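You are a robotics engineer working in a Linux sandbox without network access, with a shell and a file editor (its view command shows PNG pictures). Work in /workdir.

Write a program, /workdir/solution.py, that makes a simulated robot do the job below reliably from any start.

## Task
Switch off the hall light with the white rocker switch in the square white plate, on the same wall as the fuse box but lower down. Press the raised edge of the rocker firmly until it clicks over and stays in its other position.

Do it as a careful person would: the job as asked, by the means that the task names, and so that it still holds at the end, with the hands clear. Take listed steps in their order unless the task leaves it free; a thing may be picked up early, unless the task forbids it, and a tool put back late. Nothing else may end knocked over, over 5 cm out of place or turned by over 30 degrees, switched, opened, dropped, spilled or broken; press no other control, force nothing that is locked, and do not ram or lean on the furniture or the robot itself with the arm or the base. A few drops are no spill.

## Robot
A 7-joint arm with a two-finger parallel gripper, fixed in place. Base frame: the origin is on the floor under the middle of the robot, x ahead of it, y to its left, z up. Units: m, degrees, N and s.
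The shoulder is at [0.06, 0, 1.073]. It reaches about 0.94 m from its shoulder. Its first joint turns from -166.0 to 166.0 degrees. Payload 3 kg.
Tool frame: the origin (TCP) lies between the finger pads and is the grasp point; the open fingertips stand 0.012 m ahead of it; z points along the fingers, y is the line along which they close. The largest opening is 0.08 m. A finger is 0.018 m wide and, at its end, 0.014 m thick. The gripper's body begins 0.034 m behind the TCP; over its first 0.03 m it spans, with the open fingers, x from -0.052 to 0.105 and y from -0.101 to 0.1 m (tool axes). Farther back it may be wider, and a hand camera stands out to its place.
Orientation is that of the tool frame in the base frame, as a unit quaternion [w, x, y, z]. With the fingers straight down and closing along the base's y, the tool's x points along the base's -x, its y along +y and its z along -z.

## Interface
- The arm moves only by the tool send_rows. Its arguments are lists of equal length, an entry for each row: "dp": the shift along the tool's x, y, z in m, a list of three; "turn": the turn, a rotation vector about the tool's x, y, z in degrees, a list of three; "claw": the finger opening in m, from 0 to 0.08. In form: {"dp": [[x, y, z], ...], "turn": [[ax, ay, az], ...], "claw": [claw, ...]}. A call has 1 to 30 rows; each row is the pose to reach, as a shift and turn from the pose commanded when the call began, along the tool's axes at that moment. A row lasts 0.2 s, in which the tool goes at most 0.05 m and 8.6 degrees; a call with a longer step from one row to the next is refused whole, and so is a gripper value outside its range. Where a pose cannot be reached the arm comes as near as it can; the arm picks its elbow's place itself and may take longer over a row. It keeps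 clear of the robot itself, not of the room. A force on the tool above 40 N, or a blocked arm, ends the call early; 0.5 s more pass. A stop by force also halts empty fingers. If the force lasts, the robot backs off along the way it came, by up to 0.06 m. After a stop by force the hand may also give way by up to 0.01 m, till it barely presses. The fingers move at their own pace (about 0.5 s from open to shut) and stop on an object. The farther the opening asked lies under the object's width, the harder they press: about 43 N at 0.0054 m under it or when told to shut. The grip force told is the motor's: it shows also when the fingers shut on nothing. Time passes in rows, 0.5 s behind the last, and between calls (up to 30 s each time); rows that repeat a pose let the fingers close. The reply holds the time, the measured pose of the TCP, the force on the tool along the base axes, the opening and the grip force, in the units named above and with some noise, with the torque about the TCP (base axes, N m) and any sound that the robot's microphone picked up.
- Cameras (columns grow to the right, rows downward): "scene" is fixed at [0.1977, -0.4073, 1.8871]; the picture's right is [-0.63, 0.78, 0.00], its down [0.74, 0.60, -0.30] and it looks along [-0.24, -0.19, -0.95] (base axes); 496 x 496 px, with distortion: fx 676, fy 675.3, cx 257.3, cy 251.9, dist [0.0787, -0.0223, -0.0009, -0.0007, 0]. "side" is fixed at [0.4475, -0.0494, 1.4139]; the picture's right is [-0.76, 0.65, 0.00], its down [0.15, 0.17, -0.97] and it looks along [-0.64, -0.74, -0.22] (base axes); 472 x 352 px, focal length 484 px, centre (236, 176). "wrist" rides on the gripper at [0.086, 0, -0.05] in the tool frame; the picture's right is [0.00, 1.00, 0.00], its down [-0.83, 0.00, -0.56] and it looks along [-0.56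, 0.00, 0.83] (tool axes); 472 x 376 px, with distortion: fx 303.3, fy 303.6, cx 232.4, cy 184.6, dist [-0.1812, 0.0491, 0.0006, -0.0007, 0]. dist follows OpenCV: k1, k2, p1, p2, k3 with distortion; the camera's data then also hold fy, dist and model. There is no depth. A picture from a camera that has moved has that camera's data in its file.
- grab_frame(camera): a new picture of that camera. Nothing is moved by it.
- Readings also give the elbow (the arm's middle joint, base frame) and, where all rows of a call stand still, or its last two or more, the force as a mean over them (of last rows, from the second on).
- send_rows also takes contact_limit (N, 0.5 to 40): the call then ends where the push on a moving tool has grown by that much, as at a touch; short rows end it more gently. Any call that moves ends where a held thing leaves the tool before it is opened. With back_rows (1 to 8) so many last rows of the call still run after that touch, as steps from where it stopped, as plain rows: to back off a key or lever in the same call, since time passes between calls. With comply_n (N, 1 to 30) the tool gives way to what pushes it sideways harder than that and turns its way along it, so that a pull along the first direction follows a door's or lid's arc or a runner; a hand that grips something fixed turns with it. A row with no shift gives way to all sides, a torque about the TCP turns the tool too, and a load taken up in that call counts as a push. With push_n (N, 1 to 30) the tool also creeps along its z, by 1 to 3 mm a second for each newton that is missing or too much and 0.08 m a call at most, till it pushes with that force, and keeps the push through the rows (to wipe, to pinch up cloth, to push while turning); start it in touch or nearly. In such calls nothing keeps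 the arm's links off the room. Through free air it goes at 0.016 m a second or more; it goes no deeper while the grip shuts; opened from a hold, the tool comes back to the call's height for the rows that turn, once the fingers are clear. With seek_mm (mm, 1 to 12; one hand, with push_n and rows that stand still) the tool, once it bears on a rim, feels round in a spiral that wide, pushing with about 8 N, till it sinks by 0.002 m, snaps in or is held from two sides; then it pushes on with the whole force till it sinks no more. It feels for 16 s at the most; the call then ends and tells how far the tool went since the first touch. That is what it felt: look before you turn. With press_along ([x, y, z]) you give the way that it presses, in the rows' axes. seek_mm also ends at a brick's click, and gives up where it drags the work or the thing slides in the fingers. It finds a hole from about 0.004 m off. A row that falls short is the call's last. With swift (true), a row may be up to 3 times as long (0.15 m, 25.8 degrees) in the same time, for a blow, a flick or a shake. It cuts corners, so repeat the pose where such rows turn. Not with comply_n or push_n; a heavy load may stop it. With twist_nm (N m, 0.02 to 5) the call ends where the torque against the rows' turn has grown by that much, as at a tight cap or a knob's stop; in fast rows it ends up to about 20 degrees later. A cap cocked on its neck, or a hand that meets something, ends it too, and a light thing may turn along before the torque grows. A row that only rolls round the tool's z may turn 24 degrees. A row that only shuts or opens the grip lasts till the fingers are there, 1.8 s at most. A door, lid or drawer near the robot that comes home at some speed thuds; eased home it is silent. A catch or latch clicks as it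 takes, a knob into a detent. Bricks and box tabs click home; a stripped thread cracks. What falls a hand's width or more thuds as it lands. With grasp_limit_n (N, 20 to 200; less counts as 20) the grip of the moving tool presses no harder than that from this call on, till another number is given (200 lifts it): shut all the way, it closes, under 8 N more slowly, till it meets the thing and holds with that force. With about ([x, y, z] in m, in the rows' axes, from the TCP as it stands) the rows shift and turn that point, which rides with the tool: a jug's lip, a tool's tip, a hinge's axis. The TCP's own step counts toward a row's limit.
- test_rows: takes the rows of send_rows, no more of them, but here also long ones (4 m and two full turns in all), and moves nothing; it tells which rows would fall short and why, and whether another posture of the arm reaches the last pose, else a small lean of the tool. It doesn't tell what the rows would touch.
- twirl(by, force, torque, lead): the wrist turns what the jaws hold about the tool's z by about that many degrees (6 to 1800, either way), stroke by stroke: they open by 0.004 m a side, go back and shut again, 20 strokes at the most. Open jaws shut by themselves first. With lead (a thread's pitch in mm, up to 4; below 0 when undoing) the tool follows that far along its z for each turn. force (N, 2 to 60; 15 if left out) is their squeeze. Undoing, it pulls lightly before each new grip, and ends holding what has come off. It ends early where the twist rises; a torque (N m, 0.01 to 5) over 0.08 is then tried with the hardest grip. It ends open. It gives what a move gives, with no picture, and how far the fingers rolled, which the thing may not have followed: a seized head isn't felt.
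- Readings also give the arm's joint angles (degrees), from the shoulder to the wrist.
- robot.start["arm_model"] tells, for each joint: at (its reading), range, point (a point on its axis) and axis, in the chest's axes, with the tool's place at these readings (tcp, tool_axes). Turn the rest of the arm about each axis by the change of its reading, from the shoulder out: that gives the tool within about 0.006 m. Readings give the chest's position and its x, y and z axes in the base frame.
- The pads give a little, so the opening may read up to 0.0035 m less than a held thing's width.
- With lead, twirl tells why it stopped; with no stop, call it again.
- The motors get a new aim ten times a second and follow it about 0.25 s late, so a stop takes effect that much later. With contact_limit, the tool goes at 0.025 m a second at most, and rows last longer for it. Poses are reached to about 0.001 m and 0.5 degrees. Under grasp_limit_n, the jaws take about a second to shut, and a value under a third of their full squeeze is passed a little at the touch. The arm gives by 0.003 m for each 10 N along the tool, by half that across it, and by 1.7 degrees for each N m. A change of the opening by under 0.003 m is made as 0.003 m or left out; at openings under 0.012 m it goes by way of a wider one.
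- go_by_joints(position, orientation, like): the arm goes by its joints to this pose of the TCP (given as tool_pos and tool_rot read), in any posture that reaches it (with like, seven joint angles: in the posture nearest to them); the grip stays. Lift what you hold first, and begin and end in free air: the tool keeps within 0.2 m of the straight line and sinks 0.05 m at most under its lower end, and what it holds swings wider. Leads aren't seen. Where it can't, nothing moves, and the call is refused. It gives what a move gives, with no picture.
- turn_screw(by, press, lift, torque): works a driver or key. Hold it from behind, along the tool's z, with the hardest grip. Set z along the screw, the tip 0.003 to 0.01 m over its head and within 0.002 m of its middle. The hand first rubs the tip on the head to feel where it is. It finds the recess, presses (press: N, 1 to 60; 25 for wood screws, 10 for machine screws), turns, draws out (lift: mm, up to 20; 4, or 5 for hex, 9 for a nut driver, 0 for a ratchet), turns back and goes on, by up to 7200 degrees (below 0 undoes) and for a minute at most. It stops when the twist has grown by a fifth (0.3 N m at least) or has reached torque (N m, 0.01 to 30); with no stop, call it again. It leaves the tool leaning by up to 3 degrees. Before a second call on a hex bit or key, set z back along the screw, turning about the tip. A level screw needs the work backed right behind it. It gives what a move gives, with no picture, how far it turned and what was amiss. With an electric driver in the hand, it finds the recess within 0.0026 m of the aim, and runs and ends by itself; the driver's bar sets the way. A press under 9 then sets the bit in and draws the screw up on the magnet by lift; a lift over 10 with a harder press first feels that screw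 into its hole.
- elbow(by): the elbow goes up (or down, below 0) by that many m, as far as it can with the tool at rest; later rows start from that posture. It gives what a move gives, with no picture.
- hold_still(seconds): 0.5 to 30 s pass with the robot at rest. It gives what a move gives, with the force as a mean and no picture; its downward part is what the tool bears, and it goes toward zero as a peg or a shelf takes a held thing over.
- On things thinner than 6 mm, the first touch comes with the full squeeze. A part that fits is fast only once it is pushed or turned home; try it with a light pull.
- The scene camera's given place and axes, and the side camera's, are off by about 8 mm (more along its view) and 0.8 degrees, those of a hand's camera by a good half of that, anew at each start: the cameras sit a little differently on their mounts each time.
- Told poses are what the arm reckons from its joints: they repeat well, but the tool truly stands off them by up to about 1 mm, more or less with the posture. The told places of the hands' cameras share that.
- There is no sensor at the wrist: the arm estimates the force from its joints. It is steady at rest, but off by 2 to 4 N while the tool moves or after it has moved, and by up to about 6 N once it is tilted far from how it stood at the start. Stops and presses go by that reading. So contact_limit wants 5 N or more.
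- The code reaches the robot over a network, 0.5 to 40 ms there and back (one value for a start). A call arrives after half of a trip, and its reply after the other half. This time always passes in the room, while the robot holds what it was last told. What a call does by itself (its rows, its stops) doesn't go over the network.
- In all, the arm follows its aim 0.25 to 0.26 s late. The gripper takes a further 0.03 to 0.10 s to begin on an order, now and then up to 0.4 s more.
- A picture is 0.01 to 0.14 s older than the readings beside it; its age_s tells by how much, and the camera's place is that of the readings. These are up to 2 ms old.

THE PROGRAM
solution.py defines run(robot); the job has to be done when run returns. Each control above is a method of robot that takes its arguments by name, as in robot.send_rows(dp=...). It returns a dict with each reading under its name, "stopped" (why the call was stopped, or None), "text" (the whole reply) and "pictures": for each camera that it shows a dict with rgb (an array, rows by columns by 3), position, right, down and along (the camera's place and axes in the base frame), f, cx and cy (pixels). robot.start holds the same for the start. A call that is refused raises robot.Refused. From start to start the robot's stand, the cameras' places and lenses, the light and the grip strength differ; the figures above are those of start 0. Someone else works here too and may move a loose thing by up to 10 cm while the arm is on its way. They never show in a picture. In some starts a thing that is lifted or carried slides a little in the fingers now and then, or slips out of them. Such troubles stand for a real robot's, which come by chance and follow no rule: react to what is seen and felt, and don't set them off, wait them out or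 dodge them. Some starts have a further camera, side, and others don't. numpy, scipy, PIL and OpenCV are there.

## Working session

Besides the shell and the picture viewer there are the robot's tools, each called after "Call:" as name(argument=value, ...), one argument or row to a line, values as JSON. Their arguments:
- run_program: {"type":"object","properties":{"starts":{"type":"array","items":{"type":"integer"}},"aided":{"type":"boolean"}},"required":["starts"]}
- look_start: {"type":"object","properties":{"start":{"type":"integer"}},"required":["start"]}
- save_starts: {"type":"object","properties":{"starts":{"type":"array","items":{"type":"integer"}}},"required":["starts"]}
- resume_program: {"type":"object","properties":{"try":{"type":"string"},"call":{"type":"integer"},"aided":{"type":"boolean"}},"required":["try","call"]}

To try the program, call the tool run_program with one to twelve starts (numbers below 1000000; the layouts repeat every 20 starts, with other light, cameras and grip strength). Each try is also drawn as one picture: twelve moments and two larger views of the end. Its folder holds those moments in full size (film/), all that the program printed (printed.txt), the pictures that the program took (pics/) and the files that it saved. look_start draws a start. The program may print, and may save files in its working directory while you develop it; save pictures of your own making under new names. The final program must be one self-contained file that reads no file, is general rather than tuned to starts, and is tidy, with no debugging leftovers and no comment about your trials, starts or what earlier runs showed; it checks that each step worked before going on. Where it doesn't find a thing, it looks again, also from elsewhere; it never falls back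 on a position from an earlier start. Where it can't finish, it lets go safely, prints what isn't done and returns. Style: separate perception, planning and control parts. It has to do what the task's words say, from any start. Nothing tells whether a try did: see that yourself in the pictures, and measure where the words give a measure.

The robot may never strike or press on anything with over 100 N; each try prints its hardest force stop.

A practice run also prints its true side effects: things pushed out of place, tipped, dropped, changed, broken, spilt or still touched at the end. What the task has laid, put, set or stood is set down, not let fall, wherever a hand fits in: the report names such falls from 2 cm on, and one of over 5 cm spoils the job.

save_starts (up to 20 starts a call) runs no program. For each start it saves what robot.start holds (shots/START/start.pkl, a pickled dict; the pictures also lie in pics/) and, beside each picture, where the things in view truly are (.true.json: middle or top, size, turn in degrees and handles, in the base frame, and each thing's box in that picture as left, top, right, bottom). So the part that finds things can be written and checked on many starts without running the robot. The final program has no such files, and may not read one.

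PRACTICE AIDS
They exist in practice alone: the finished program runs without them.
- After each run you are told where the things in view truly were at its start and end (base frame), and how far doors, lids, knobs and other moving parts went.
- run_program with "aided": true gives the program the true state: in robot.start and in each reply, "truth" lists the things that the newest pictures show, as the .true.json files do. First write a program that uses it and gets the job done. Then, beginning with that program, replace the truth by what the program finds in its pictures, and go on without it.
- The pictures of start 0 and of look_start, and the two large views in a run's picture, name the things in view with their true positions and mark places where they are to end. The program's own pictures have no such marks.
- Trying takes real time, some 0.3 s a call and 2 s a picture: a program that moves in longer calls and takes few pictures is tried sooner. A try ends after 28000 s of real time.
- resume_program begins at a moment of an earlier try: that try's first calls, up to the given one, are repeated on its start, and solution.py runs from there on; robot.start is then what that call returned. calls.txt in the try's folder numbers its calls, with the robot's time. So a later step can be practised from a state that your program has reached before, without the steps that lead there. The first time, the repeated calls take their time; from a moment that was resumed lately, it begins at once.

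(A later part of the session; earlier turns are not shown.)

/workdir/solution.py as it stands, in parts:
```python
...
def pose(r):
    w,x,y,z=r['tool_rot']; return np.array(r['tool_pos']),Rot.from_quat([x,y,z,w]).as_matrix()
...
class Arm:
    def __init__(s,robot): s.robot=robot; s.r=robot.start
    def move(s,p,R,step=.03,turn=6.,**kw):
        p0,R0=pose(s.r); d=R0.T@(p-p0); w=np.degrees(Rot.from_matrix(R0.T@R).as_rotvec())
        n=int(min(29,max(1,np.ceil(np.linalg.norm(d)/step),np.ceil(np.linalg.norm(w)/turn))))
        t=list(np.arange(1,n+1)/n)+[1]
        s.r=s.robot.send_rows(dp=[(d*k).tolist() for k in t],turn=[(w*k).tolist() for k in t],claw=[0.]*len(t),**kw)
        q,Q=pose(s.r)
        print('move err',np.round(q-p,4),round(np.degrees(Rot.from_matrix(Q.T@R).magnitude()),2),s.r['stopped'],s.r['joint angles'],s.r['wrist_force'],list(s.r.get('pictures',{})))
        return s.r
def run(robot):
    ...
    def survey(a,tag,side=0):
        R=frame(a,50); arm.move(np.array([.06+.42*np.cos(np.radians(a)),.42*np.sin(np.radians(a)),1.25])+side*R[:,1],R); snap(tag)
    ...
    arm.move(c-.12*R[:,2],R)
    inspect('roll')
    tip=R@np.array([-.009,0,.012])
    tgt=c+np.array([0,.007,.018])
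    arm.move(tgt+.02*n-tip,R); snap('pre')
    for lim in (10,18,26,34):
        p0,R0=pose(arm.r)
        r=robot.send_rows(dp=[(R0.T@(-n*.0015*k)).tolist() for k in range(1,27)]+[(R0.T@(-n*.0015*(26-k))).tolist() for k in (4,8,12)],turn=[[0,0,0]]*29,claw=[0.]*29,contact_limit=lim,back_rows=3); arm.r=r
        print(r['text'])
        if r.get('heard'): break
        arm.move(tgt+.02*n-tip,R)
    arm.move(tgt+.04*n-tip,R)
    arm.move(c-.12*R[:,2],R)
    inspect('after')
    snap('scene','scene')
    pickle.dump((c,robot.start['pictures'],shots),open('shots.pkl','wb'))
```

Call:
run_program(
  starts=[1,5,7,8,10,11,12,19],
  aided=true,
)

```text
start 1: the program crashed; ended at 4 s after 2 calls; force stops 0; side effects: none; picture: runs/003_start1/film.png
truly, at the start (base frame, m): hall light switch middle [0.03, -0.778, 1.12], turned to 7.0 degrees (shut -7.0, open 7.0)
truly, at the end (base frame, m): hall light switch middle [0.03, -0.778, 1.12], turned to 7.0 degrees (shut -7.0, open 7.0); fuse box cover middle [0.55, -0.677, 1.357], turned to -0.0 degrees (shut 0.0, open 100.0)
truly, parts that move: hall light switch turns from -7 (shut) to 7 (open) degrees: 7 at the start, 7 to 7 on the way, 7 at the end; fuse box cover turns from 0 (shut) to 100 (open) degrees: -0 at the start, -0 to -0 on the way, -0 at the end
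az -90.4986952057996
move err [0.0005 0.0002 0.0001] 0.28 None [-107.3, -61.0, 35.8, 144.2, 54.1, 57.9, -38.2] [-1.2, 1.4, -1.1] []
Traceback (most recent call last):
  File "solution.py", line 30, in run
    survey(az+35,'pan+'); survey(az-35,'pan-'); survey(az,'survey'); survey(az,'survey2',.1)
    ~~~~~~^^^^^^^^^^^^^^
  File "solution.py", line 29, in survey
    R=frame(a,50); arm.move(np.array([.06+.42*np.cos(np.radians(a)),.42*np.sin(np.radians(a)),1.25])+side*R[:,1],R); snap(tag)
                                                                                                                     ~~~~^^^^^
  File "solution.py", line 25, in snap
    r=robot.grab_frame(camera=cam); shots.append((tag,r['pictures'][cam],pose(r)))
                                                                         ~~~~^^^
  File "solution.py", line 6, in pose
    w,x,y,z=r['tool_rot']; return np.array(r['tool_pos']),Rot.from_quat([x,y,z,w]).as_matrix()
            ~^^^^^^^^^^^^
KeyError: 'tool_rot'

start 5: the program crashed; ended at 3 s after 2 calls; force stops 0; side effects: none; picture: runs/003_start5/film.png
truly, at the start (base frame, m): hall light switch middle [0.03, -0.728, 1.12], turned to 7.0 degrees (shut -7.0, open 7.0); fuse box cover middle [0.55, -0.626, 1.357], turned to -0.0 degrees (shut 0.0, open 100.0)
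truly, at the end (base frame, m): hall light switch middle [0.03, -0.728, 1.12], turned to 7.0 degrees (shut -7.0, open 7.0); fuse box oven breaker middle [0.46, -0.647, 1.379], turned to 28.0 degrees (shut -28.0, open 28.0); fuse box cover middle [0.55, -0.626, 1.357], turned to -0.0 degrees (shut 0.0, open 100.0)
truly, parts that move: hall light switch turns from -7 (shut) to 7 (open) degrees: 7 at the start, 7 to 7 on the way, 7 at the end; fuse box cover turns from 0 (shut) to 100 (open) degrees: -0 at the start, -0 to -0 on the way, -0 at the end; fuse box oven breaker turns from -28 (shut) to 28 (open) degrees: 28 at the start, 28 to 28 on the way, 28 at the end
az -77.92309003037373
move err [-0.0001  0.0002 -0.0002] 0.18 None [-62.5, -48.5, 15.9, 147.6, 22.7, 41.1, -16.6] [0.0, -1.3, 1.4] []
Traceback (most recent call last):
  File "solution.py", line 30, in run
    survey(az+35,'pan+'); survey(az-35,'pan-'); survey(az,'survey'); survey(az,'survey2',.1)
    ~~~~~~^^^^^^^^^^^^^^
  File "solution.py", line 29, in survey
    R=frame(a,50); arm.move(np.array([.06+.42*np.cos(np.radians(a)),.42*np.sin(np.radians(a)),1.25])+side*R[:,1],R); snap(tag)
                                                                                                                     ~~~~^^^^^
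  File "solution.py", line 25, in snap
    r=robot.grab_frame(camera=cam); shots.append((tag,r['pictures'][cam],pose(r)))
                                                                         ~~~~^^^
  File "solution.py", line 6, in pose
    w,x,y,z=r['tool_rot']; return np.array(r['tool_pos']),Rot.from_quat([x,y,z,w]).as_matrix()
            ~^^^^^^^^^^^^
KeyError: 'tool_rot'

start 7: the program crashed; ended at 3 s after 2 calls; force stops 0; side effects: none; picture: runs/003_start7/film.png
truly, at the start (base frame, m): hall light switch middle [0.03, -0.778, 1.12], turned to 7.0 degrees (shut -7.0, open 7.0); fuse box oven breaker middle [0.46, -0.697, 1.379], turned to 28.0 degrees (shut -28.0, open 28.0); fuse box cover middle [0.55, -0.676, 1.357], turned to -0.0 degrees (shut 0.0, open 100.0)
truly, at the end (base frame, m): hall light switch middle [0.03, -0.778, 1.12], turned to 7.0 degrees (shut -7.0, open 7.0); fuse box oven breaker middle [0.46, -0.697, 1.379], turned to 28.0 degrees (shut -28.0, open 28.0); fuse box cover middle [0.55, -0.676, 1.357], turned to -0.0 degrees (shut 0.0, open 100.0)
truly, parts that move: hall light switch turns from -7 (shut) to 7 (open) degrees: 7 at the start, 7 to 7 on the way, 7 at the end; fuse box oven breaker turns from -28 (shut) to 28 (open) degrees: 28 at the start, 28 to 28 on the way, 28 at the end; fuse box cover turns from 0 (shut) to 100 (open) degrees: -0 at the start, -0 to -0 on the way, -0 at the end
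az -78.95932408616314
move err [-0.0004  0.0001 -0.0008] 0.21 None [-54.8, -47.3, 9.0, 148.4, 12.9, 38.9, -9.3] [-0.7, 1.5, -2.1] []
Traceback (most recent call last):
  File "solution.py", line 30, in run
    survey(az+35,'pan+'); survey(az-35,'pan-'); survey(az,'survey'); survey(az,'survey2',.1)
    ~~~~~~^^^^^^^^^^^^^^
  File "solution.py", line 29, in survey
    R=frame(a,50); arm.move(np.array([.06+.42*np.cos(np.radians(a)),.42*np.sin(np.radians(a)),1.25])+side*R[:,1],R); snap(tag)
                                                                                                                     ~~~~^^^^^
  File "solution.py", line 25, in snap
    r=robot.grab_frame(camera=cam); shots.append((tag,r['pictures'][cam],pose(r)))
                                                                         ~~~~^^^
  File "solution.py", line 6, in pose
    w,x,y,z=r['tool_rot']; return np.array(r['tool_pos']),Rot.from_quat([x,y,z,w]).as_matrix()
            ~^^^^^^^^^^^^
KeyError: 'tool_rot'

start 8: the program crashed; ended at 3 s after 2 calls; force stops 0; side effects: none; picture: runs/003_start8/film.png
truly, at the start (base frame, m): hall light switch middle [0.03, -0.728, 1.12], turned to 7.0 degrees (shut -7.0, open 7.0)
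truly, at the end (base frame, m): hall light switch middle [0.03, -0.728, 1.12], turned to 7.0 degrees (shut -7.0, open 7.0); fuse box oven breaker middle [0.46, -0.647, 1.379], turned to 28.0 degrees (shut -28.0, open 28.0); fuse box cover middle [0.55, -0.626, 1.357], turned to -0.0 degrees (shut 0.0, open 100.0)
truly, parts that move: hall light switch turns from -7 (shut) to 7 (open) degrees: 7 at the start, 7 to 7 on the way, 7 at the end; fuse box cover turns from 0 (shut) to 100 (open) degrees: -0 at the start, -0 to -0 on the way, -0 at the end; fuse box oven breaker turns from -28 (shut) to 28 (open) degrees: 28 at the start, 28 to 28 on the way, 28 at the end
az -92.9736060760168
move err [-0.0001  0.0001  0.    ] 0.11 None [-84.7, -50.2, 21.2, 147.0, 30.6, 43.5, -22.2] [-1.2, 0.0, -0.5] []
Traceback (most recent call last):
  File "solution.py", line 30, in run
    survey(az+35,'pan+'); survey(az-35,'pan-'); survey(az,'survey'); survey(az,'survey2',.1)
    ~~~~~~^^^^^^^^^^^^^^
  File "solution.py", line 29, in survey
    R=frame(a,50); arm.move(np.array([.06+.42*np.cos(np.radians(a)),.42*np.sin(np.radians(a)),1.25])+side*R[:,1],R); snap(tag)
                                                                                                                     ~~~~^^^^^
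  File "solution.py", line 25, in snap
    r=robot.grab_frame(camera=cam); shots.append((tag,r['pictures'][cam],pose(r)))
                                                                         ~~~~^^^
  File "solution.py", line 6, in pose
    w,x,y,z=r['tool_rot']; return np.array(r['tool_pos']),Rot.from_quat([x,y,z,w]).as_matrix()
            ~^^^^^^^^^^^^
KeyError: 'tool_rot'

start 10: the program crashed; ended at 4 s after 2 calls; force stops 0; side effects: none; picture: runs/003_start10/film.png
truly, at the start (base frame, m): hall light switch middle [0.03, -0.778, 1.12], turned to 7.0 degrees (shut -7.0, open 7.0)
truly, at the end (base frame, m): hall light switch middle [0.03, -0.778, 1.12], turned to 7.0 degrees (shut -7.0, open 7.0); fuse box oven breaker middle [0.46, -0.697, 1.379], turned to 28.0 degrees (shut -28.0, open 28.0)
truly, parts that move: hall light switch turns from -7 (shut) to 7 (open) degrees: 7 at the start, 7 to 7 on the way, 7 at the end; fuse box oven breaker turns from -28 (shut) to 28 (open) degrees: 28 at the start, 28 to 28 on the way, 28 at the end
az -109.99786405920227
move err [-0.     -0.0003  0.0005] 0.19 None [-118.2, -56.2, 31.5, 145.1, 46.6, 52.1, -33.5] [-0.5, -0.7, -0.3] []
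Traceback (most recent call last):
  File "solution.py", line 30, in run
    survey(az+35,'pan+'); survey(az-35,'pan-'); survey(az,'survey'); survey(az,'survey2',.1)
    ~~~~~~^^^^^^^^^^^^^^
  File "solution.py", line 29, in survey
    R=frame(a,50); arm.move(np.array([.06+.42*np.cos(np.radians(a)),.42*np.sin(np.radians(a)),1.25])+side*R[:,1],R); snap(tag)
                                                                                                                     ~~~~^^^^^
  File "solution.py", line 25, in snap
    r=robot.grab_frame(camera=cam); shots.append((tag,r['pictures'][cam],pose(r)))
                                                                         ~~~~^^^
  File "solution.py", line 6, in pose
    w,x,y,z=r['tool_rot']; return np.array(r['tool_pos']),Rot.from_quat([x,y,z,w]).as_matrix()
            ~^^^^^^^^^^^^
KeyError: 'tool_rot'

start 11: the program crashed; ended at 3 s after 2 calls; force stops 0; side effects: none; picture: runs/003_start11/film.png
truly, at the start (base frame, m): hall light switch middle [0.03, -0.728, 1.12], turned to 7.0 degrees (shut -7.0, open 7.0)
truly, at the end (base frame, m): hall light switch middle [0.03, -0.728, 1.12], turned to 7.0 degrees (shut -7.0, open 7.0); fuse box oven breaker middle [0.46, -0.647, 1.379], turned to 28.0 degrees (shut -28.0, open 28.0); fuse box cover middle [0.55, -0.627, 1.357], turned to -0.0 degrees (shut 0.0, open 100.0)
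truly, parts that move: hall light switch turns from -7 (shut) to 7 (open) degrees: 7 at the start, 7 to 7 on the way, 7 at the end; fuse box oven breaker turns from -28 (shut) to 28 (open) degrees: 28 at the start, 28 to 28 on the way, 28 at the end; fuse box cover turns from 0 (shut) to 100 (open) degrees: -0 at the start, -0 to -0 on the way, -0 at the end
az -95.2419583877832
move err [-0.0001 -0.0001 -0.0003] 0.31 None [-93.7, -52.4, 25.9, 146.5, 37.6, 46.0, -27.1] [-1.1, 0.6, 1.3] []
Traceback (most recent call last):
  File "solution.py", line 30, in run
    survey(az+35,'pan+'); survey(az-35,'pan-'); survey(az,'survey'); survey(az,'survey2',.1)
    ~~~~~~^^^^^^^^^^^^^^
  File "solution.py", line 29, in survey
    R=frame(a,50); arm.move(np.array([.06+.42*np.cos(np.radians(a)),.42*np.sin(np.radians(a)),1.25])+side*R[:,1],R); snap(tag)
                                                                                                                     ~~~~^^^^^
  File "solution.py", line 25, in snap
    r=robot.grab_frame(camera=cam); shots.append((tag,r['pictures'][cam],pose(r)))
                                                                         ~~~~^^^
  File "solution.py", line 6, in pose
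    w,x,y,z=r['tool_rot']; return np.array(r['tool_pos']),Rot.from_quat([x,y,z,w]).as_matrix()
            ~^^^^^^^^^^^^
KeyError: 'tool_rot'

start 12: the program crashed; ended at 3 s after 2 calls; force stops 0; side effects: none; picture: runs/003_start12/film.png
truly, at the start (base frame, m): hall light switch middle [0.03, -0.778, 1.12], turned to 7.0 degrees (shut -7.0, open 7.0)
truly, at the end (base frame, m): hall light switch middle [0.03, -0.778, 1.12], turned to 7.0 degrees (shut -7.0, open 7.0); fuse box cover middle [0.55, -0.676, 1.357], turned to -0.0 degrees (shut 0.0, open 100.0)
truly, parts that move: hall light switch turns from -7 (shut) to 7 (open) degrees: 7 at the start, 7 to 7 on the way, 7 at the end; fuse box cover turns from 0 (shut) to 100 (open) degrees: -0 at the start, -0 to -0 on the way, -0 at the end
az -89.18610930485389
move err [-0.0011  0.0003 -0.0002] 0.29 None [-81.7, -50.5, 21.7, 146.9, 31.1, 43.9, -22.7] [1.0, -0.9, -0.7] []
Traceback (most recent call last):
  File "solution.py", line 30, in run
    survey(az+35,'pan+'); survey(az-35,'pan-'); survey(az,'survey'); survey(az,'survey2',.1)
    ~~~~~~^^^^^^^^^^^^^^
  File "solution.py", line 29, in survey
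    R=frame(a,50); arm.move(np.array([.06+.42*np.cos(np.radians(a)),.42*np.sin(np.radians(a)),1.25])+side*R[:,1],R); snap(tag)
                                                                                                                     ~~~~^^^^^
  File "solution.py", line 25, in snap
    r=robot.grab_frame(camera=cam); shots.append((tag,r['pictures'][cam],pose(r)))
                                                                         ~~~~^^^
  File "solution.py", line 6, in pose
    w,x,y,z=r['tool_rot']; return np.array(r['tool_pos']),Rot.from_quat([x,y,z,w]).as_matrix()
            ~^^^^^^^^^^^^
KeyError: 'tool_rot'

start 19: the program crashed; ended at 3 s after 2 calls; force stops 0; side effects: none; picture: runs/003_start19/film.png
truly, at the start (base frame, m): hall light switch middle [0.03, -0.728, 1.12], turned to 7.0 degrees (shut -7.0, open 7.0)
truly, at the end (base frame, m): hall light switch middle [0.03, -0.728, 1.12], turned to 7.0 degrees (shut -7.0, open 7.0); fuse box oven breaker middle [0.46, -0.647, 1.379], turned to 28.0 degrees (shut -28.0, open 28.0); fuse box cover middle [0.55, -0.627, 1.357], turned to -0.0 degrees (shut 0.0, open 100.0)
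truly, parts that move: hall light switch turns from -7 (shut) to 7 (open) degrees: 7 at the start, 7 to 7 on the way, 7 at the end; fuse box cover turns from 0 (shut) to 100 (open) degrees: -0 at the start, -0 to -0 on the way, -0 at the end; fuse box oven breaker turns from -28 (shut) to 28 (open) degrees: 28 at the start, 28 to 28 on the way, 28 at the end
az -91.9098905811103
move err [-0.0001  0.0003  0.    ] 0.17 None [-85.9, -50.8, 22.9, 146.7, 32.8, 44.4, -23.7] [-0.5, -0.3, -1.0] []
Traceback (most recent call last):
  File "solution.py", line 30, in run
    survey(az+35,'pan+'); survey(az-35,'pan-'); survey(az,'survey'); survey(az,'survey2',.1)
    ~~~~~~^^^^^^^^^^^^^^
  File "solution.py", line 29, in survey
    R=frame(a,50); arm.move(np.array([.06+.42*np.cos(np.radians(a)),.42*np.sin(np.radians(a)),1.25])+side*R[:,1],R); snap(tag)
                                                                                                                     ~~~~^^^^^
  File "solution.py", line 25, in snap
    r=robot.grab_frame(camera=cam); shots.append((tag,r['pictures'][cam],pose(r)))
                                                                         ~~~~^^^
  File "solution.py", line 6, in pose
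    w,x,y,z=r['tool_rot']; return np.array(r['tool_pos']),Rot.from_quat([x,y,z,w]).as_matrix()
            ~^^^^^^^^^^^^
KeyError: 'tool_rot'
```

```bash
cd /workdir; sed -i 's/r\[.pictures.\]\[cam\],pose(r))/r["pictures"][cam],pose(arm.r))/' solution.py; sed -i "s/^        print('move err'.*/        s.log.append((np.round(q-p,4),s.r['stopped'],s.r['joint angles'],s.r['wrist_force'],s.r['elbow']))/; s/s.r=robot.start$/s.r=robot.start; s.log=[]/; s/print(r\['text'\])/print(lim,r['stopped'],r.get('heard'),r['tool_pos'],r['wrist_force']); arm.log.append(r['text'])/; s/open('shots.pkl','wb'))/open('shots.pkl','wb')); open('log.txt','w').write('\\\\n'.join(map(str,arm.log)))/" solution.py; tail -32 solution.py
```

```text
        s.log.append((np.round(q-p,4),s.r['stopped'],s.r['joint angles'],s.r['wrist_force'],s.r['elbow']))
        return s.r
def run(robot):
    sw=[t for t in robot.start['truth'] if t['name']=='hall light switch'][0]
    c=np.array(sw['centre']); arm=Arm(robot); shots=[]
    def snap(tag,cam='wrist'):
        r=robot.grab_frame(camera=cam); shots.append((tag,r["pictures"][cam],pose(arm.r)))
    sc=robot.start['pictures']['scene']; aim=sc['position']+sc['along']*(1.15-sc['position'][2])/sc['along'][2]
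    az=np.degrees(np.arctan2(aim[1],aim[0]-.06)); print('az',az)
    def survey(a,tag,side=0):
        R=frame(a,50); arm.move(np.array([.06+.42*np.cos(np.radians(a)),.42*np.sin(np.radians(a)),1.25])+side*R[:,1],R); snap(tag)
    survey(az+35,'pan+'); survey(az-35,'pan-'); survey(az,'survey'); survey(az,'survey2',.1)
    R=frame(-90,25); n=np.array([0,1.,0])
    def inspect(tag):
        for roll in (-80,80,0):
            arm.move(c-.12*R[:,2],R@Rot.from_euler('z',roll,degrees=True).as_matrix(),turn=8); snap(f'{tag}{roll}')
    arm.move(c-.12*R[:,2],R)
    inspect('roll')
    tip=R@np.array([-.009,0,.012])
    tgt=c+np.array([0,.007,.018])
    arm.move(tgt+.02*n-tip,R); snap('pre')
    for lim in (10,18,26,34):
        p0,R0=pose(arm.r)
        r=robot.send_rows(dp=[(R0.T@(-n*.0015*k)).tolist() for k in range(1,27)]+[(R0.T@(-n*.0015*(26-k))).tolist() for k in (4,8,12)],turn=[[0,0,0]]*29,claw=[0.]*29,contact_limit=lim,back_rows=3); arm.r=r
        print(lim,r['stopped'],r.get('heard'),r['tool_pos'],r['wrist_force']); arm.log.append(r['text'])
        if r.get('heard'): break
        arm.move(tgt+.02*n-tip,R)
    arm.move(tgt+.04*n-tip,R)
    arm.move(c-.12*R[:,2],R)
    inspect('after')
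    snap('scene','scene')
    pickle.dump((c,robot.start['pictures'],shots),open('shots.pkl','wb')); open('log.txt','w').write('\n'.join(map(str,arm.log)))
```

Call:
run_program(
  starts=[1],
  aided=true,
)

```text
start 1: the program ran to its end; ended at 44 s after 27 calls; force stops 1, the hardest at 40 N; side effects: none; picture: runs/004_start1/film.png
truly, at the start (base frame, m): hall light switch middle [0.03, -0.778, 1.12], turned to 7.0 degrees (shut -7.0, open 7.0)
truly, at the end (base frame, m): hall light switch middle [0.03, -0.778, 1.12], turned to -7.0 degrees (shut -7.0, open 7.0)
truly, parts that move: hall light switch turns from -7 (shut) to 7 (open) degrees: 7 at the start, -7 to 7 on the way, -7 at the end; fuse box cover turns from 0 (shut) to 100 (open) degrees: -0 at the start, -0 to -0 on the way, -0 at the end; fuse box oven breaker turns from -28 (shut) to 28 (open) degrees: 28 at the start, 28 to 28 on the way, 28 at the end
az -90.4986952057996
10 stopped in row 19: the force on the tool passed its limit at 40 N (the readings are from after the stop); the commanded pose is now the measured one click [0.0298, -0.7612, 1.1362] [-0.6, 3.9, -0.7]
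```

```bash
cd /workdir; cat runs/004_start1/log.txt; echo; cat runs/004_start1/calls.txt; cat > dev/show.py <<'E'
import pickle,numpy as np,cv2,sys
c,st,S=pickle.load(open(sys.argv[1]+'/shots.pkl','rb'))
ims=[]
for t,p,tr in S:
    im=cv2.resize(p['rgb'][:,:,::-1],(472,376)).copy(); cv2.putText(im,t,(5,20),0,.7,(0,0,255),2); ims.append(im)
cv2.imwrite('dev/v.png',np.vstack([np.hstack(ims[i*4:i*4+4]) for i in range(3)]))
E
python3 dev/show.py runs/004_start1
```

```text
(array([-0.0005,  0.0001,  0.0001]), None, [-107.1, -60.8, 35.5, 144.2, 54.1, 57.9, -38.2], [-1.0, 1.9, -1.4], [0.1769, 0.218, 1.2859])
(array([ 0.0003, -0.0013,  0.0007]), None, [-146.4, -48.7, 17.2, 147.4, 24.2, 41.3, -17.7], [-1.4, 2.1, 0.1], [0.228, 0.0819, 1.341])
(array([-0.    , -0.0001,  0.0018]), None, [-121.8, -51.5, 24.3, 146.3, 35.2, 45.5, -25.3], [-1.6, 3.1, -0.6], [0.1948, 0.152, 1.3291])
(array([ 0.0006,  0.0006, -0.0001]), None, [-119.5, -54.8, 34.7, 144.4, 36.6, 46.3, -13.6], [-1.0, 2.8, -1.0], [0.2089, 0.167, 1.311])
(array([ 0.0003, -0.0011,  0.0002]), None, [-87.3, 7.1, 1.3, 104.5, 133.2, -4.9, -131.7], [-2.1, 3.2, -0.3], [0.068, -0.121, 1.376])
(array([0.0005, 0.0003, 0.0008]), None, [-64.7, 7.0, -21.9, 106.2, 130.0, -3.0, -206.2], [-2.5, 4.8, 0.1], [0.081, -0.1171, 1.3772])
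(array([ 0.    ,  0.0003, -0.0002]), None, [-102.2, 7.8, 15.2, 101.9, 146.8, -6.6, -67.7], [-2.5, 4.1, -0.1], [0.056, -0.124, 1.375])
(array([-0.0009, -0.0002, -0.0004]), None, [-81.7, 6.8, -4.1, 105.9, 127.9, -4.2, -126.1], [-1.1, 4.4, 0.0], [0.071, -0.119, 1.3769])
(array([ 0.0001,  0.0002, -0.0003]), None, [-84.6, 20.2, -1.6, 92.3, 128.9, -4.5, -126.9], [-2.0, 4.5, -0.2], [0.0749, -0.1859, 1.3411])
time_s: 31.5
tool_pos: [0.0298, -0.7612, 1.1362]
tool_rot: [0.38, 0.596, 0.596, -0.381]
wrist_force: [-0.6, 3.9, -0.7]
wrist_torque: [-0.5, 0.05, -0.06]
finger_gap: 0.0
gripper_force: 0.0
joint angles: [-90.2, 24.6, 6.1, 87.0, 119.1, -6.9, -119.4]
elbow: [0.068, -0.206, 1.326]
joints allow a turn about the tool's z of: [280.0, -110.0]
chest position: [-0.0, 0.0001, 1.073]
chest axes: [[1.0, 0.0, 0.0001], [0.0, 1.0, 0.0], [-0.0001, 0.0, 1.0]]
heard: click
stops so far: 1, the hardest at 40 N
stopped in row 19: the force on the tool passed its limit at 40 N (the readings are from after the stop); the commanded pose is now the measured one
(array([-0.0004,  0.    ,  0.0001]), None, [-78.2, 16.8, -9.3, 97.0, 134.3, -2.2, -130.7], [-2.1, 3.6, -0.7], [0.0811, -0.168, 1.3518])
(array([-0.0003, -0.0002,  0.0002]), None, [-77.8, 7.0, -8.3, 105.3, 131.0, -4.4, -128.5], [-1.9, 3.5, -0.2], [0.0741, -0.119, 1.377])
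(array([0.    , 0.0002, 0.0003]), None, [-61.4, 6.9, -24.7, 107.8, 121.9, -2.5, -197.7], [-1.9, 3.4, -1.1], [0.084, -0.1149, 1.378])
(array([ 0.0001,  0.0001, -0.0003]), None, [-97.9, 7.6, 11.5, 102.7, 142.0, -6.1, -61.6], [-1.6, 3.1, -0.4], [0.06, -0.123, 1.376])
(array([ 0.0006,  0.0002, -0.0001]), None, [-72.4, 7.1, -13.9, 105.4, 131.5, -4.1, -128.6], [-2.0, 3.6, 0.5], [0.0768, -0.119, 1.3771])
1 4.1 s send_rows
2 4.1 s grab_frame
3 8.2 s send_rows
4 8.2 s grab_frame
5 10.8 s send_rows
6 10.8 s grab_frame
7 12.3 s send_rows
8 12.3 s grab_frame
9 15.4 s send_rows
10 18.1 s send_rows
11 18.1 s grab_frame
12 23.0 s send_rows
13 23.0 s grab_frame
14 26.0 s send_rows
15 26.0 s grab_frame
16 27.3 s send_rows
17 27.3 s grab_frame
18 31.5 s send_rows
19 32.6 s send_rows
20 33.7 s send_rows
21 36.4 s send_rows
22 36.4 s grab_frame
23 41.3 s send_rows
24 41.3 s grab_frame
25 44.2 s send_rows
26 44.2 s grab_frame
27 44.2 s grab_frame
```

View /workdir/dev/v.png

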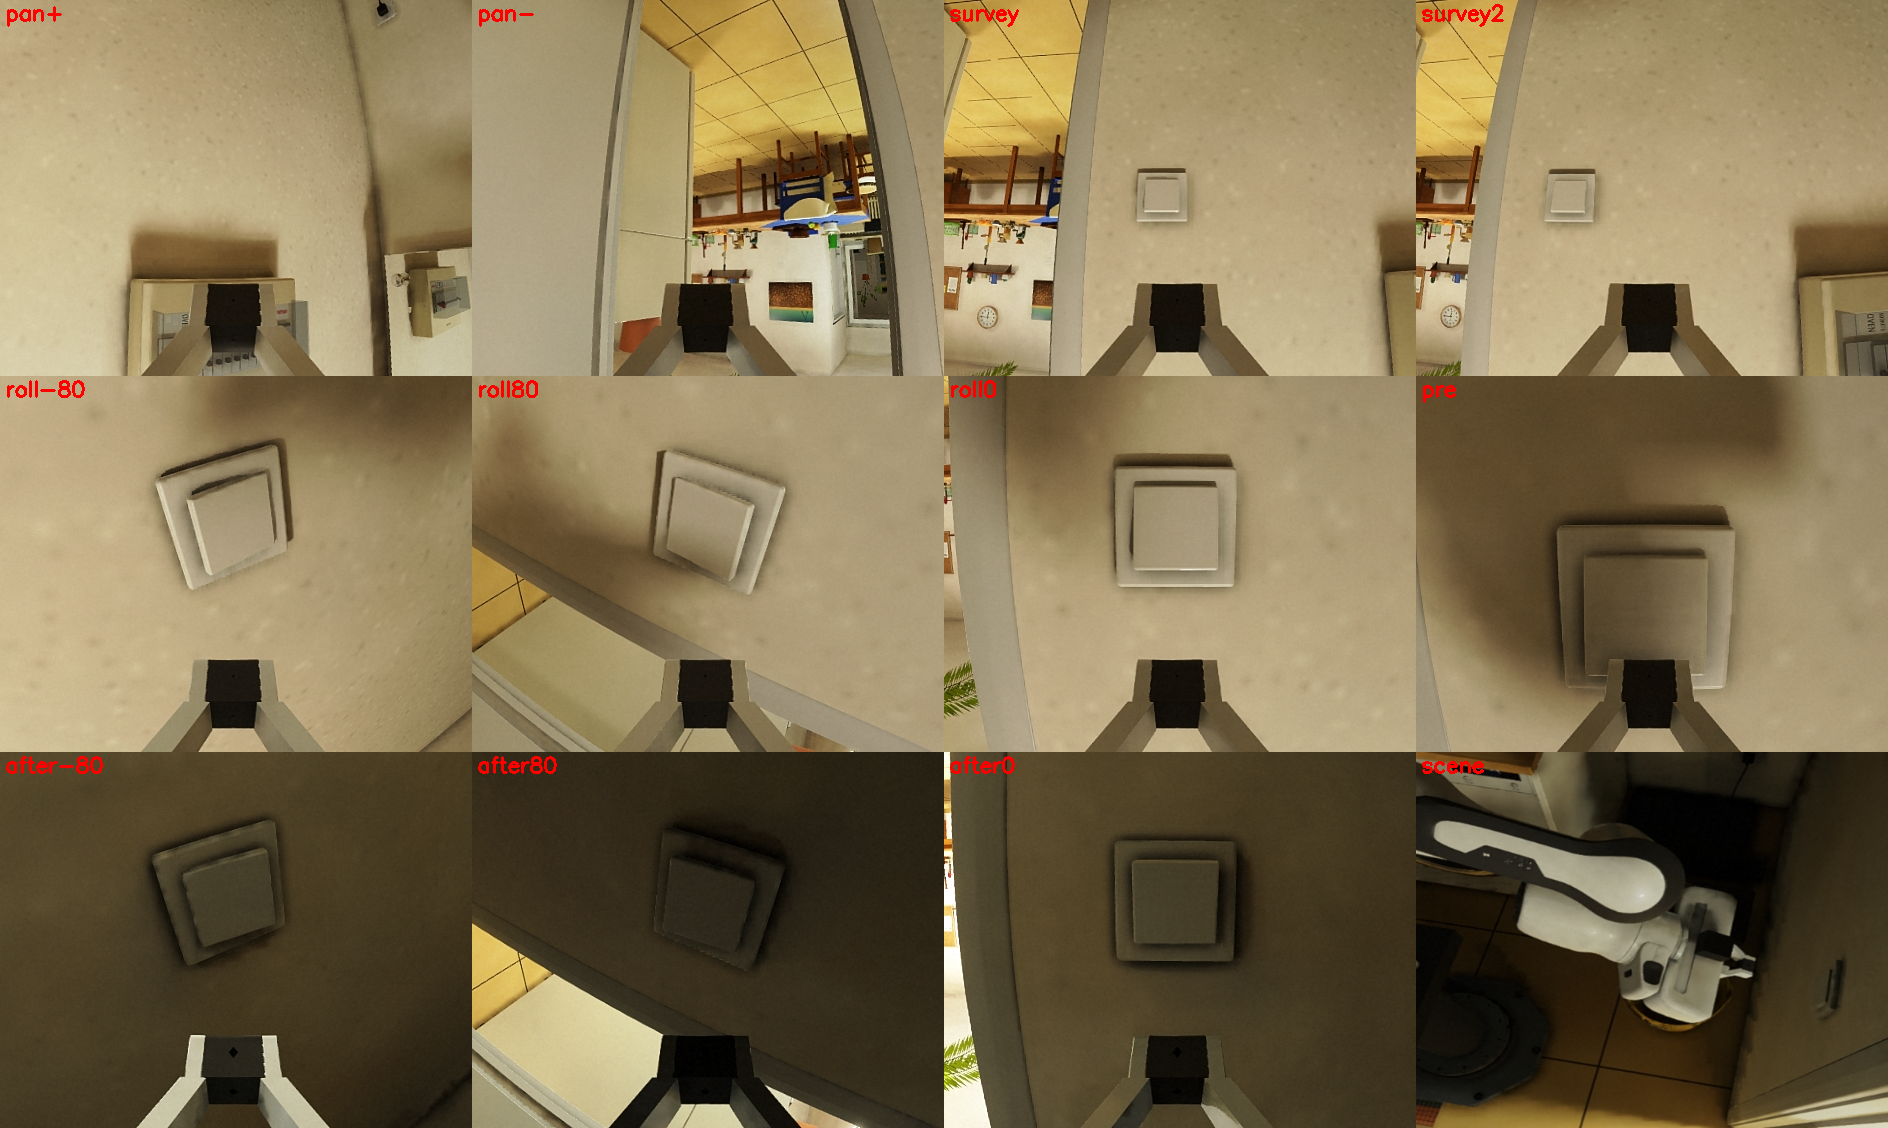

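```bash
cd /workdir; python3 - <<'E'
s=open('solution.py').read()
a=s.index("    for lim in"); b=s.index("    arm.move(tgt+.04")
s=s[:a]+'''    arm.move(tgt+.008*n-tip,R,step=.004)
    f0=arm.r['wrist_force'][1]; tr=[]
    for i in range(25):
        p0,R0=pose(arm.r)
        r=robot.send_rows(dp=[(R0.T@(-n*.0005*k)).tolist() for k in (1,2,3)],turn=[[0,0,0]]*3,claw=[0.]*3); arm.r=r
        tr.append((round(1000*(r['tool_pos'][1]-c[1]),1),round(r['wrist_force'][1]-f0,1),r.get('heard'),r['stopped'])); arm.log.append(r['text'])
        if r.get('heard') or r['stopped'] or tr[-1][1]>30: break
    print(tr[3:])
'''+s[b:]
s=s.replace("(-80,80,0)","(-65,65,0)").replace("survey(az+35,'pan+'); survey(az-35,'pan-')","survey(az+25,'pan+'); survey(az-25,'pan-')").replace(" print('az',az)","").replace("aim[0]-.06));","aim[0]-.06))")
open('solution.py','w').write(s)
E
```

```text
(no output)
```

Call:
run_program(
  starts=[0,5,7,8,10,11,12,19],
  aided=true,
)

```text
start 0: the program ran to its end; ended at 45 s after 35 calls; force stops 0; side effects: none; picture: runs/005_start0/film.png
truly, at the start (base frame, m): hall light switch middle [0.08, -0.728, 1.12], turned to 7.0 degrees (shut -7.0, open 7.0)
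truly, at the end (base frame, m): hall light switch middle [0.08, -0.728, 1.12], turned to -6.9 degrees (shut -7.0, open 7.0)
truly, parts that move: hall light switch turns from -7 (shut) to 7 (open) degrees: 7 at the start, -7 to 7 on the way, -6.9 at the end; fuse box oven breaker turns from -28 (shut) to 28 (open) degrees: 28 at the start, 28 to 28 on the way, 28 at the end
[(np.float64(23.5), 1.7, None, None), (np.float64(21.5), 0.3, None, None), (np.float64(21.0), 3.4, None, None), (np.float64(20.9), 6.8, None, None), (np.float64(18.1), 0.5, 'click', None)]

start 5: the program ran to its end; ended at 46 s after 35 calls; force stops 0; side effects: none; picture: runs/005_start5/film.png
truly, at the start (base frame, m): hall light switch middle [0.03, -0.728, 1.12], turned to 7.0 degrees (shut -7.0, open 7.0); fuse box cover middle [0.55, -0.626, 1.357], turned to -0.0 degrees (shut 0.0, open 100.0)
truly, at the end (base frame, m): hall light switch middle [0.03, -0.728, 1.12], turned to -7.0 degrees (shut -7.0, open 7.0)
truly, parts that move: hall light switch turns from -7 (shut) to 7 (open) degrees: 7 at the start, -7 to 7 on the way, -7 at the end; fuse box cover turns from 0 (shut) to 100 (open) degrees: -0 at the start, -0 to -0 on the way, -0 at the end; fuse box oven breaker turns from -28 (shut) to 28 (open) degrees: 28 at the start, 28 to 28 on the way, 28 at the end
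[(np.float64(23.7), -0.4, None, None), (np.float64(21.8), -0.7, None, None), (np.float64(20.8), 0.9, None, None), (np.float64(20.4), 4.8, None, None), (np.float64(17.0), -0.8, 'click', None)]

start 7: the program ran to its end; ended at 46 s after 35 calls; force stops 0; side effects: none; picture: runs/005_start7/film.png
truly, at the start (base frame, m): hall light switch middle [0.03, -0.778, 1.12], turned to 7.0 degrees (shut -7.0, open 7.0); fuse box oven breaker middle [0.46, -0.697, 1.379], turned to 28.0 degrees (shut -28.0, open 28.0); fuse box cover middle [0.55, -0.676, 1.357], turned to -0.0 degrees (shut 0.0, open 100.0)
truly, at the end (base frame, m): hall light switch middle [0.03, -0.778, 1.12], turned to -6.9 degrees (shut -7.0, open 7.0)
truly, parts that move: hall light switch turns from -7 (shut) to 7 (open) degrees: 7 at the start, -6.9 to 7 on the way, -6.9 at the end; fuse box oven breaker turns from -28 (shut) to 28 (open) degrees: 28 at the start, 28 to 28 on the way, 28 at the end; fuse box cover turns from 0 (shut) to 100 (open) degrees: -0 at the start, -0 to -0 on the way, -0 at the end
[(np.float64(23.9), 0.4, None, None), (np.float64(22.6), 0.3, None, None), (np.float64(20.8), -0.1, None, None), (np.float64(20.3), 2.0, None, None), (np.float64(18.3), -0.1, 'click', None)]

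start 8: the program ran to its end; ended at 47 s after 35 calls; force stops 0; side effects: none; picture: runs/005_start8/film.png
truly, at the start (base frame, m): hall light switch middle [0.03, -0.728, 1.12], turned to 7.0 degrees (shut -7.0, open 7.0)
truly, at the end (base frame, m): hall light switch middle [0.03, -0.728, 1.12], turned to -6.9 degrees (shut -7.0, open 7.0)
truly, parts that move: hall light switch turns from -7 (shut) to 7 (open) degrees: 7 at the start, -6.9 to 7 on the way, -6.9 at the end; fuse box cover turns from 0 (shut) to 100 (open) degrees: -0 at the start, -0 to -0 on the way, -0 at the end
[(np.float64(23.6), 0.2, None, None), (np.float64(22.0), -0.4, None, None), (np.float64(21.0), 0.9, None, None), (np.float64(19.5), 0.7, None, None), (np.float64(17.9), -1.0, 'click', None)]

start 10: the program ran to its end; ended at 47 s after 35 calls; force stops 0; side effects: none; picture: runs/005_start10/film.png
truly, at the start (base frame, m): hall light switch middle [0.03, -0.778, 1.12], turned to 7.0 degrees (shut -7.0, open 7.0)
truly, at the end (base frame, m): hall light switch middle [0.03, -0.778, 1.12], turned to -6.9 degrees (shut -7.0, open 7.0)
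truly, parts that move: hall light switch turns from -7 (shut) to 7 (open) degrees: 7 at the start, -6.9 to 7 on the way, -6.9 at the end
[(np.float64(23.7), -2.1, None, None), (np.float64(22.1), -3.1, None, None), (np.float64(21.1), -1.7, None, None), (np.float64(19.8), 0.8, None, None), (np.float64(17.5), -1.5, 'click', None)]

start 11: the program ran to its end; ended at 47 s after 35 calls; force stops 0; side effects: none; picture: runs/005_start11/film.png
truly, at the start (base frame, m): hall light switch middle [0.03, -0.728, 1.12], turned to 7.0 degrees (shut -7.0, open 7.0)
truly, at the end (base frame, m): hall light switch middle [0.03, -0.728, 1.12], turned to -6.9 degrees (shut -7.0, open 7.0)
truly, parts that move: hall light switch turns from -7 (shut) to 7 (open) degrees: 7 at the start, -6.9 to 7 on the way, -6.9 at the end; fuse box oven breaker turns from -28 (shut) to 28 (open) degrees: 28 at the start, 28 to 28 on the way, 28 at the end; fuse box cover turns from 0 (shut) to 100 (open) degrees: -0 at the start, -0 to -0 on the way, -0 at the end
[(np.float64(23.8), -0.3, None, None), (np.float64(22.7), -0.2, None, None), (np.float64(21.0), 1.8, None, None), (np.float64(19.3), 0.4, None, None), (np.float64(17.8), 0.5, 'click', None)]

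start 12: the program ran to its end; ended at 46 s after 35 calls; force stops 0; side effects: none; picture: runs/005_start12/film.png
truly, at the start (base frame, m): hall light switch middle [0.03, -0.778, 1.12], turned to 7.0 degrees (shut -7.0, open 7.0)
truly, at the end (base frame, m): hall light switch middle [0.03, -0.778, 1.12], turned to -7.0 degrees (shut -7.0, open 7.0)
truly, parts that move: hall light switch turns from -7 (shut) to 7 (open) degrees: 7 at the start, -7 to 7 on the way, -7 at the end; fuse box cover turns from 0 (shut) to 100 (open) degrees: -0 at the start, -0 to -0 on the way, -0 at the end; fuse box oven breaker turns from -28 (shut) to 28 (open) degrees: 28 at the start, 28 to 28 on the way, 28 at the end
[(np.float64(23.3), -1.7, None, None), (np.float64(21.8), -1.1, None, None), (np.float64(20.8), 2.7, None, None), (np.float64(19.8), 2.1, None, None), (np.float64(16.7), -0.9, 'click', None)]

start 19: the program ran to its end; ended at 46 s after 35 calls; force stops 0; side effects: none; picture: runs/005_start19/film.png
truly, at the start (base frame, m): hall light switch middle [0.03, -0.728, 1.12], turned to 7.0 degrees (shut -7.0, open 7.0)
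truly, at the end (base frame, m): hall light switch middle [0.03, -0.728, 1.12], turned to -6.9 degrees (shut -7.0, open 7.0)
truly, parts that move: hall light switch turns from -7 (shut) to 7 (open) degrees: 7 at the start, -6.9 to 7 on the way, -6.9 at the end; fuse box cover turns from 0 (shut) to 100 (open) degrees: -0 at the start, -0 to -0 on the way, -0 at the end
[(np.float64(23.7), -1.4, None, None), (np.float64(21.8), -0.7, None, None), (np.float64(21.2), 0.7, None, None), (np.float64(21.0), 6.1, None, None), (np.float64(17.1), -0.6, 'click', None)]
```

```bash
cd /workdir; cat > dev/crops.py <<'E'
import pickle,numpy as np,cv2,sys
rows=[]
for s in [0,8,11,19]:
    c,st,S=pickle.load(open(f'runs/005_start{s}/shots.pkl','rb'))
    ims=[]
    for t,p,tr in S:
        if t not in('survey','roll-65','roll0','roll65','after65'): continue
        R=np.array([p['right'],p['down'],p['along']]); K=np.array([[p['f'],0,p['cx']],[0,p['fy'],p['cy']],[0,0,1]])
        g=np.linspace(-.065,.065,380); X,Z=np.meshgrid(-g,-g)
        P=np.stack([c[0]+X,c[1]+0*X,c[2]+Z],-1).reshape(-1,3)
        uv=cv2.projectPoints((P-p['position'])@R.T,np.zeros(3),np.zeros(3),K,p['dist'])[0].reshape(380,380,2).astype('f4')
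        im=cv2.remap(p['rgb'][:,:,::-1],uv,None,cv2.INTER_CUBIC).astype(float)
        im=np.clip(im*150/np.median(im),0,255).astype('u1'); cv2.putText(im,f'{s} {t}',(5,20),0,.7,(0,0,255),2); ims.append(im)
    rows.append(np.hstack(ims))
cv2.imwrite('dev/v.png',np.vstack(rows))
E
python3 dev/crops.py; cat runs/005_start8/log.txt | grep array
```

```text
(array([ 0.0004, -0.0001,  0.0002]), None, [-90.8, -49.2, 18.5, 147.4, 26.1, 41.9, -18.9], [-0.3, -0.8, -0.5], [0.0889, 0.188, 1.3388])
(array([-0.0004,  0.    , -0.0013]), None, [-127.0, -47.1, 7.5, 148.5, 11.0, 38.5, -7.9], [1.2, -0.1, -0.6], [0.1741, 0.1342, 1.3482])
(array([0.0009, 0.    , 0.0005]), None, [-107.8, -47.6, 12.2, 147.6, 17.6, 40.5, -13.0], [-0.5, 0.2, -0.8], [0.1311, 0.165, 1.3461])
(array([-0.0001,  0.    ,  0.    ]), None, [-107.2, -48.5, 24.6, 146.0, 18.6, 40.1, -0.3], [-0.1, 0.0, -2.2], [0.1481, 0.1678, 1.3389])
(array([ 0.0004, -0.0007, -0.0007]), None, [-40.5, -4.7, -52.8, 138.0, -4.4, -19.8, -0.7], [0.8, -0.9, 0.3], [0.035, -0.065, 1.3922])
(array([0.0001, 0.0004, 0.0003]), None, [-54.9, -3.6, -40.3, 138.0, -10.9, -20.5, -59.1], [0.5, 0.0, -1.4], [0.0409, -0.066, 1.392])
(array([-0.0002,  0.0002, -0.0001]), None, [-25.1, -7.5, -63.7, 137.8, 12.3, -20.0, 48.0], [0.0, -0.2, -1.4], [0.0242, -0.0651, 1.3909])
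(array([-0.0002, -0.0004, -0.0002]), None, [-42.0, -4.4, -51.4, 138.1, -4.2, -20.6, -0.8], [-1.0, -0.2, -1.3], [0.0369, -0.0658, 1.392])
(array([ 0.0004,  0.0002, -0.0004]), None, [-56.3, 16.4, -48.1, 121.6, -41.6, -25.7, 44.7], [-0.8, 0.5, -0.5], [0.088, -0.1521, 1.3611])
(array([-0.0003, -0.0005,  0.0003]), None, [-60.2, 18.0, -44.9, 118.1, -44.7, -25.2, 47.5], [-1.5, 0.5, 0.3], [0.0859, -0.162, 1.355])
(array([ 0.    , -0.0007,  0.0002]), None, [-52.6, 13.1, -51.1, 126.1, -39.1, -26.2, 40.0], [-0.2, -0.3, 0.0], [0.083, -0.1361, 1.3688])
(array([-0.0003,  0.0004, -0.0004]), None, [-35.8, -5.2, -57.0, 138.3, -2.3, -20.7, -3.0], [-0.5, -1.1, -1.1], [0.0319, -0.0651, 1.3919])
(array([0.0001, 0.    , 0.0001]), None, [-52.7, -3.9, -42.0, 137.9, -9.6, -19.8, -60.3], [0.4, -1.3, 0.0], [0.0399, -0.0648, 1.3917])
(array([ 0.0001, -0.0006, -0.    ]), None, [-20.4, -8.4, -67.0, 137.4, 17.3, -20.4, 43.0], [-0.6, -0.1, -1.0], [0.02, -0.066, 1.3901])
(array([ 0.0005,  0.0007, -0.0002]), None, [-39.0, -5.3, -53.3, 138.2, -0.6, -19.6, -4.3], [0.3, -0.2, -0.8], [0.0338, -0.0641, 1.392])
```

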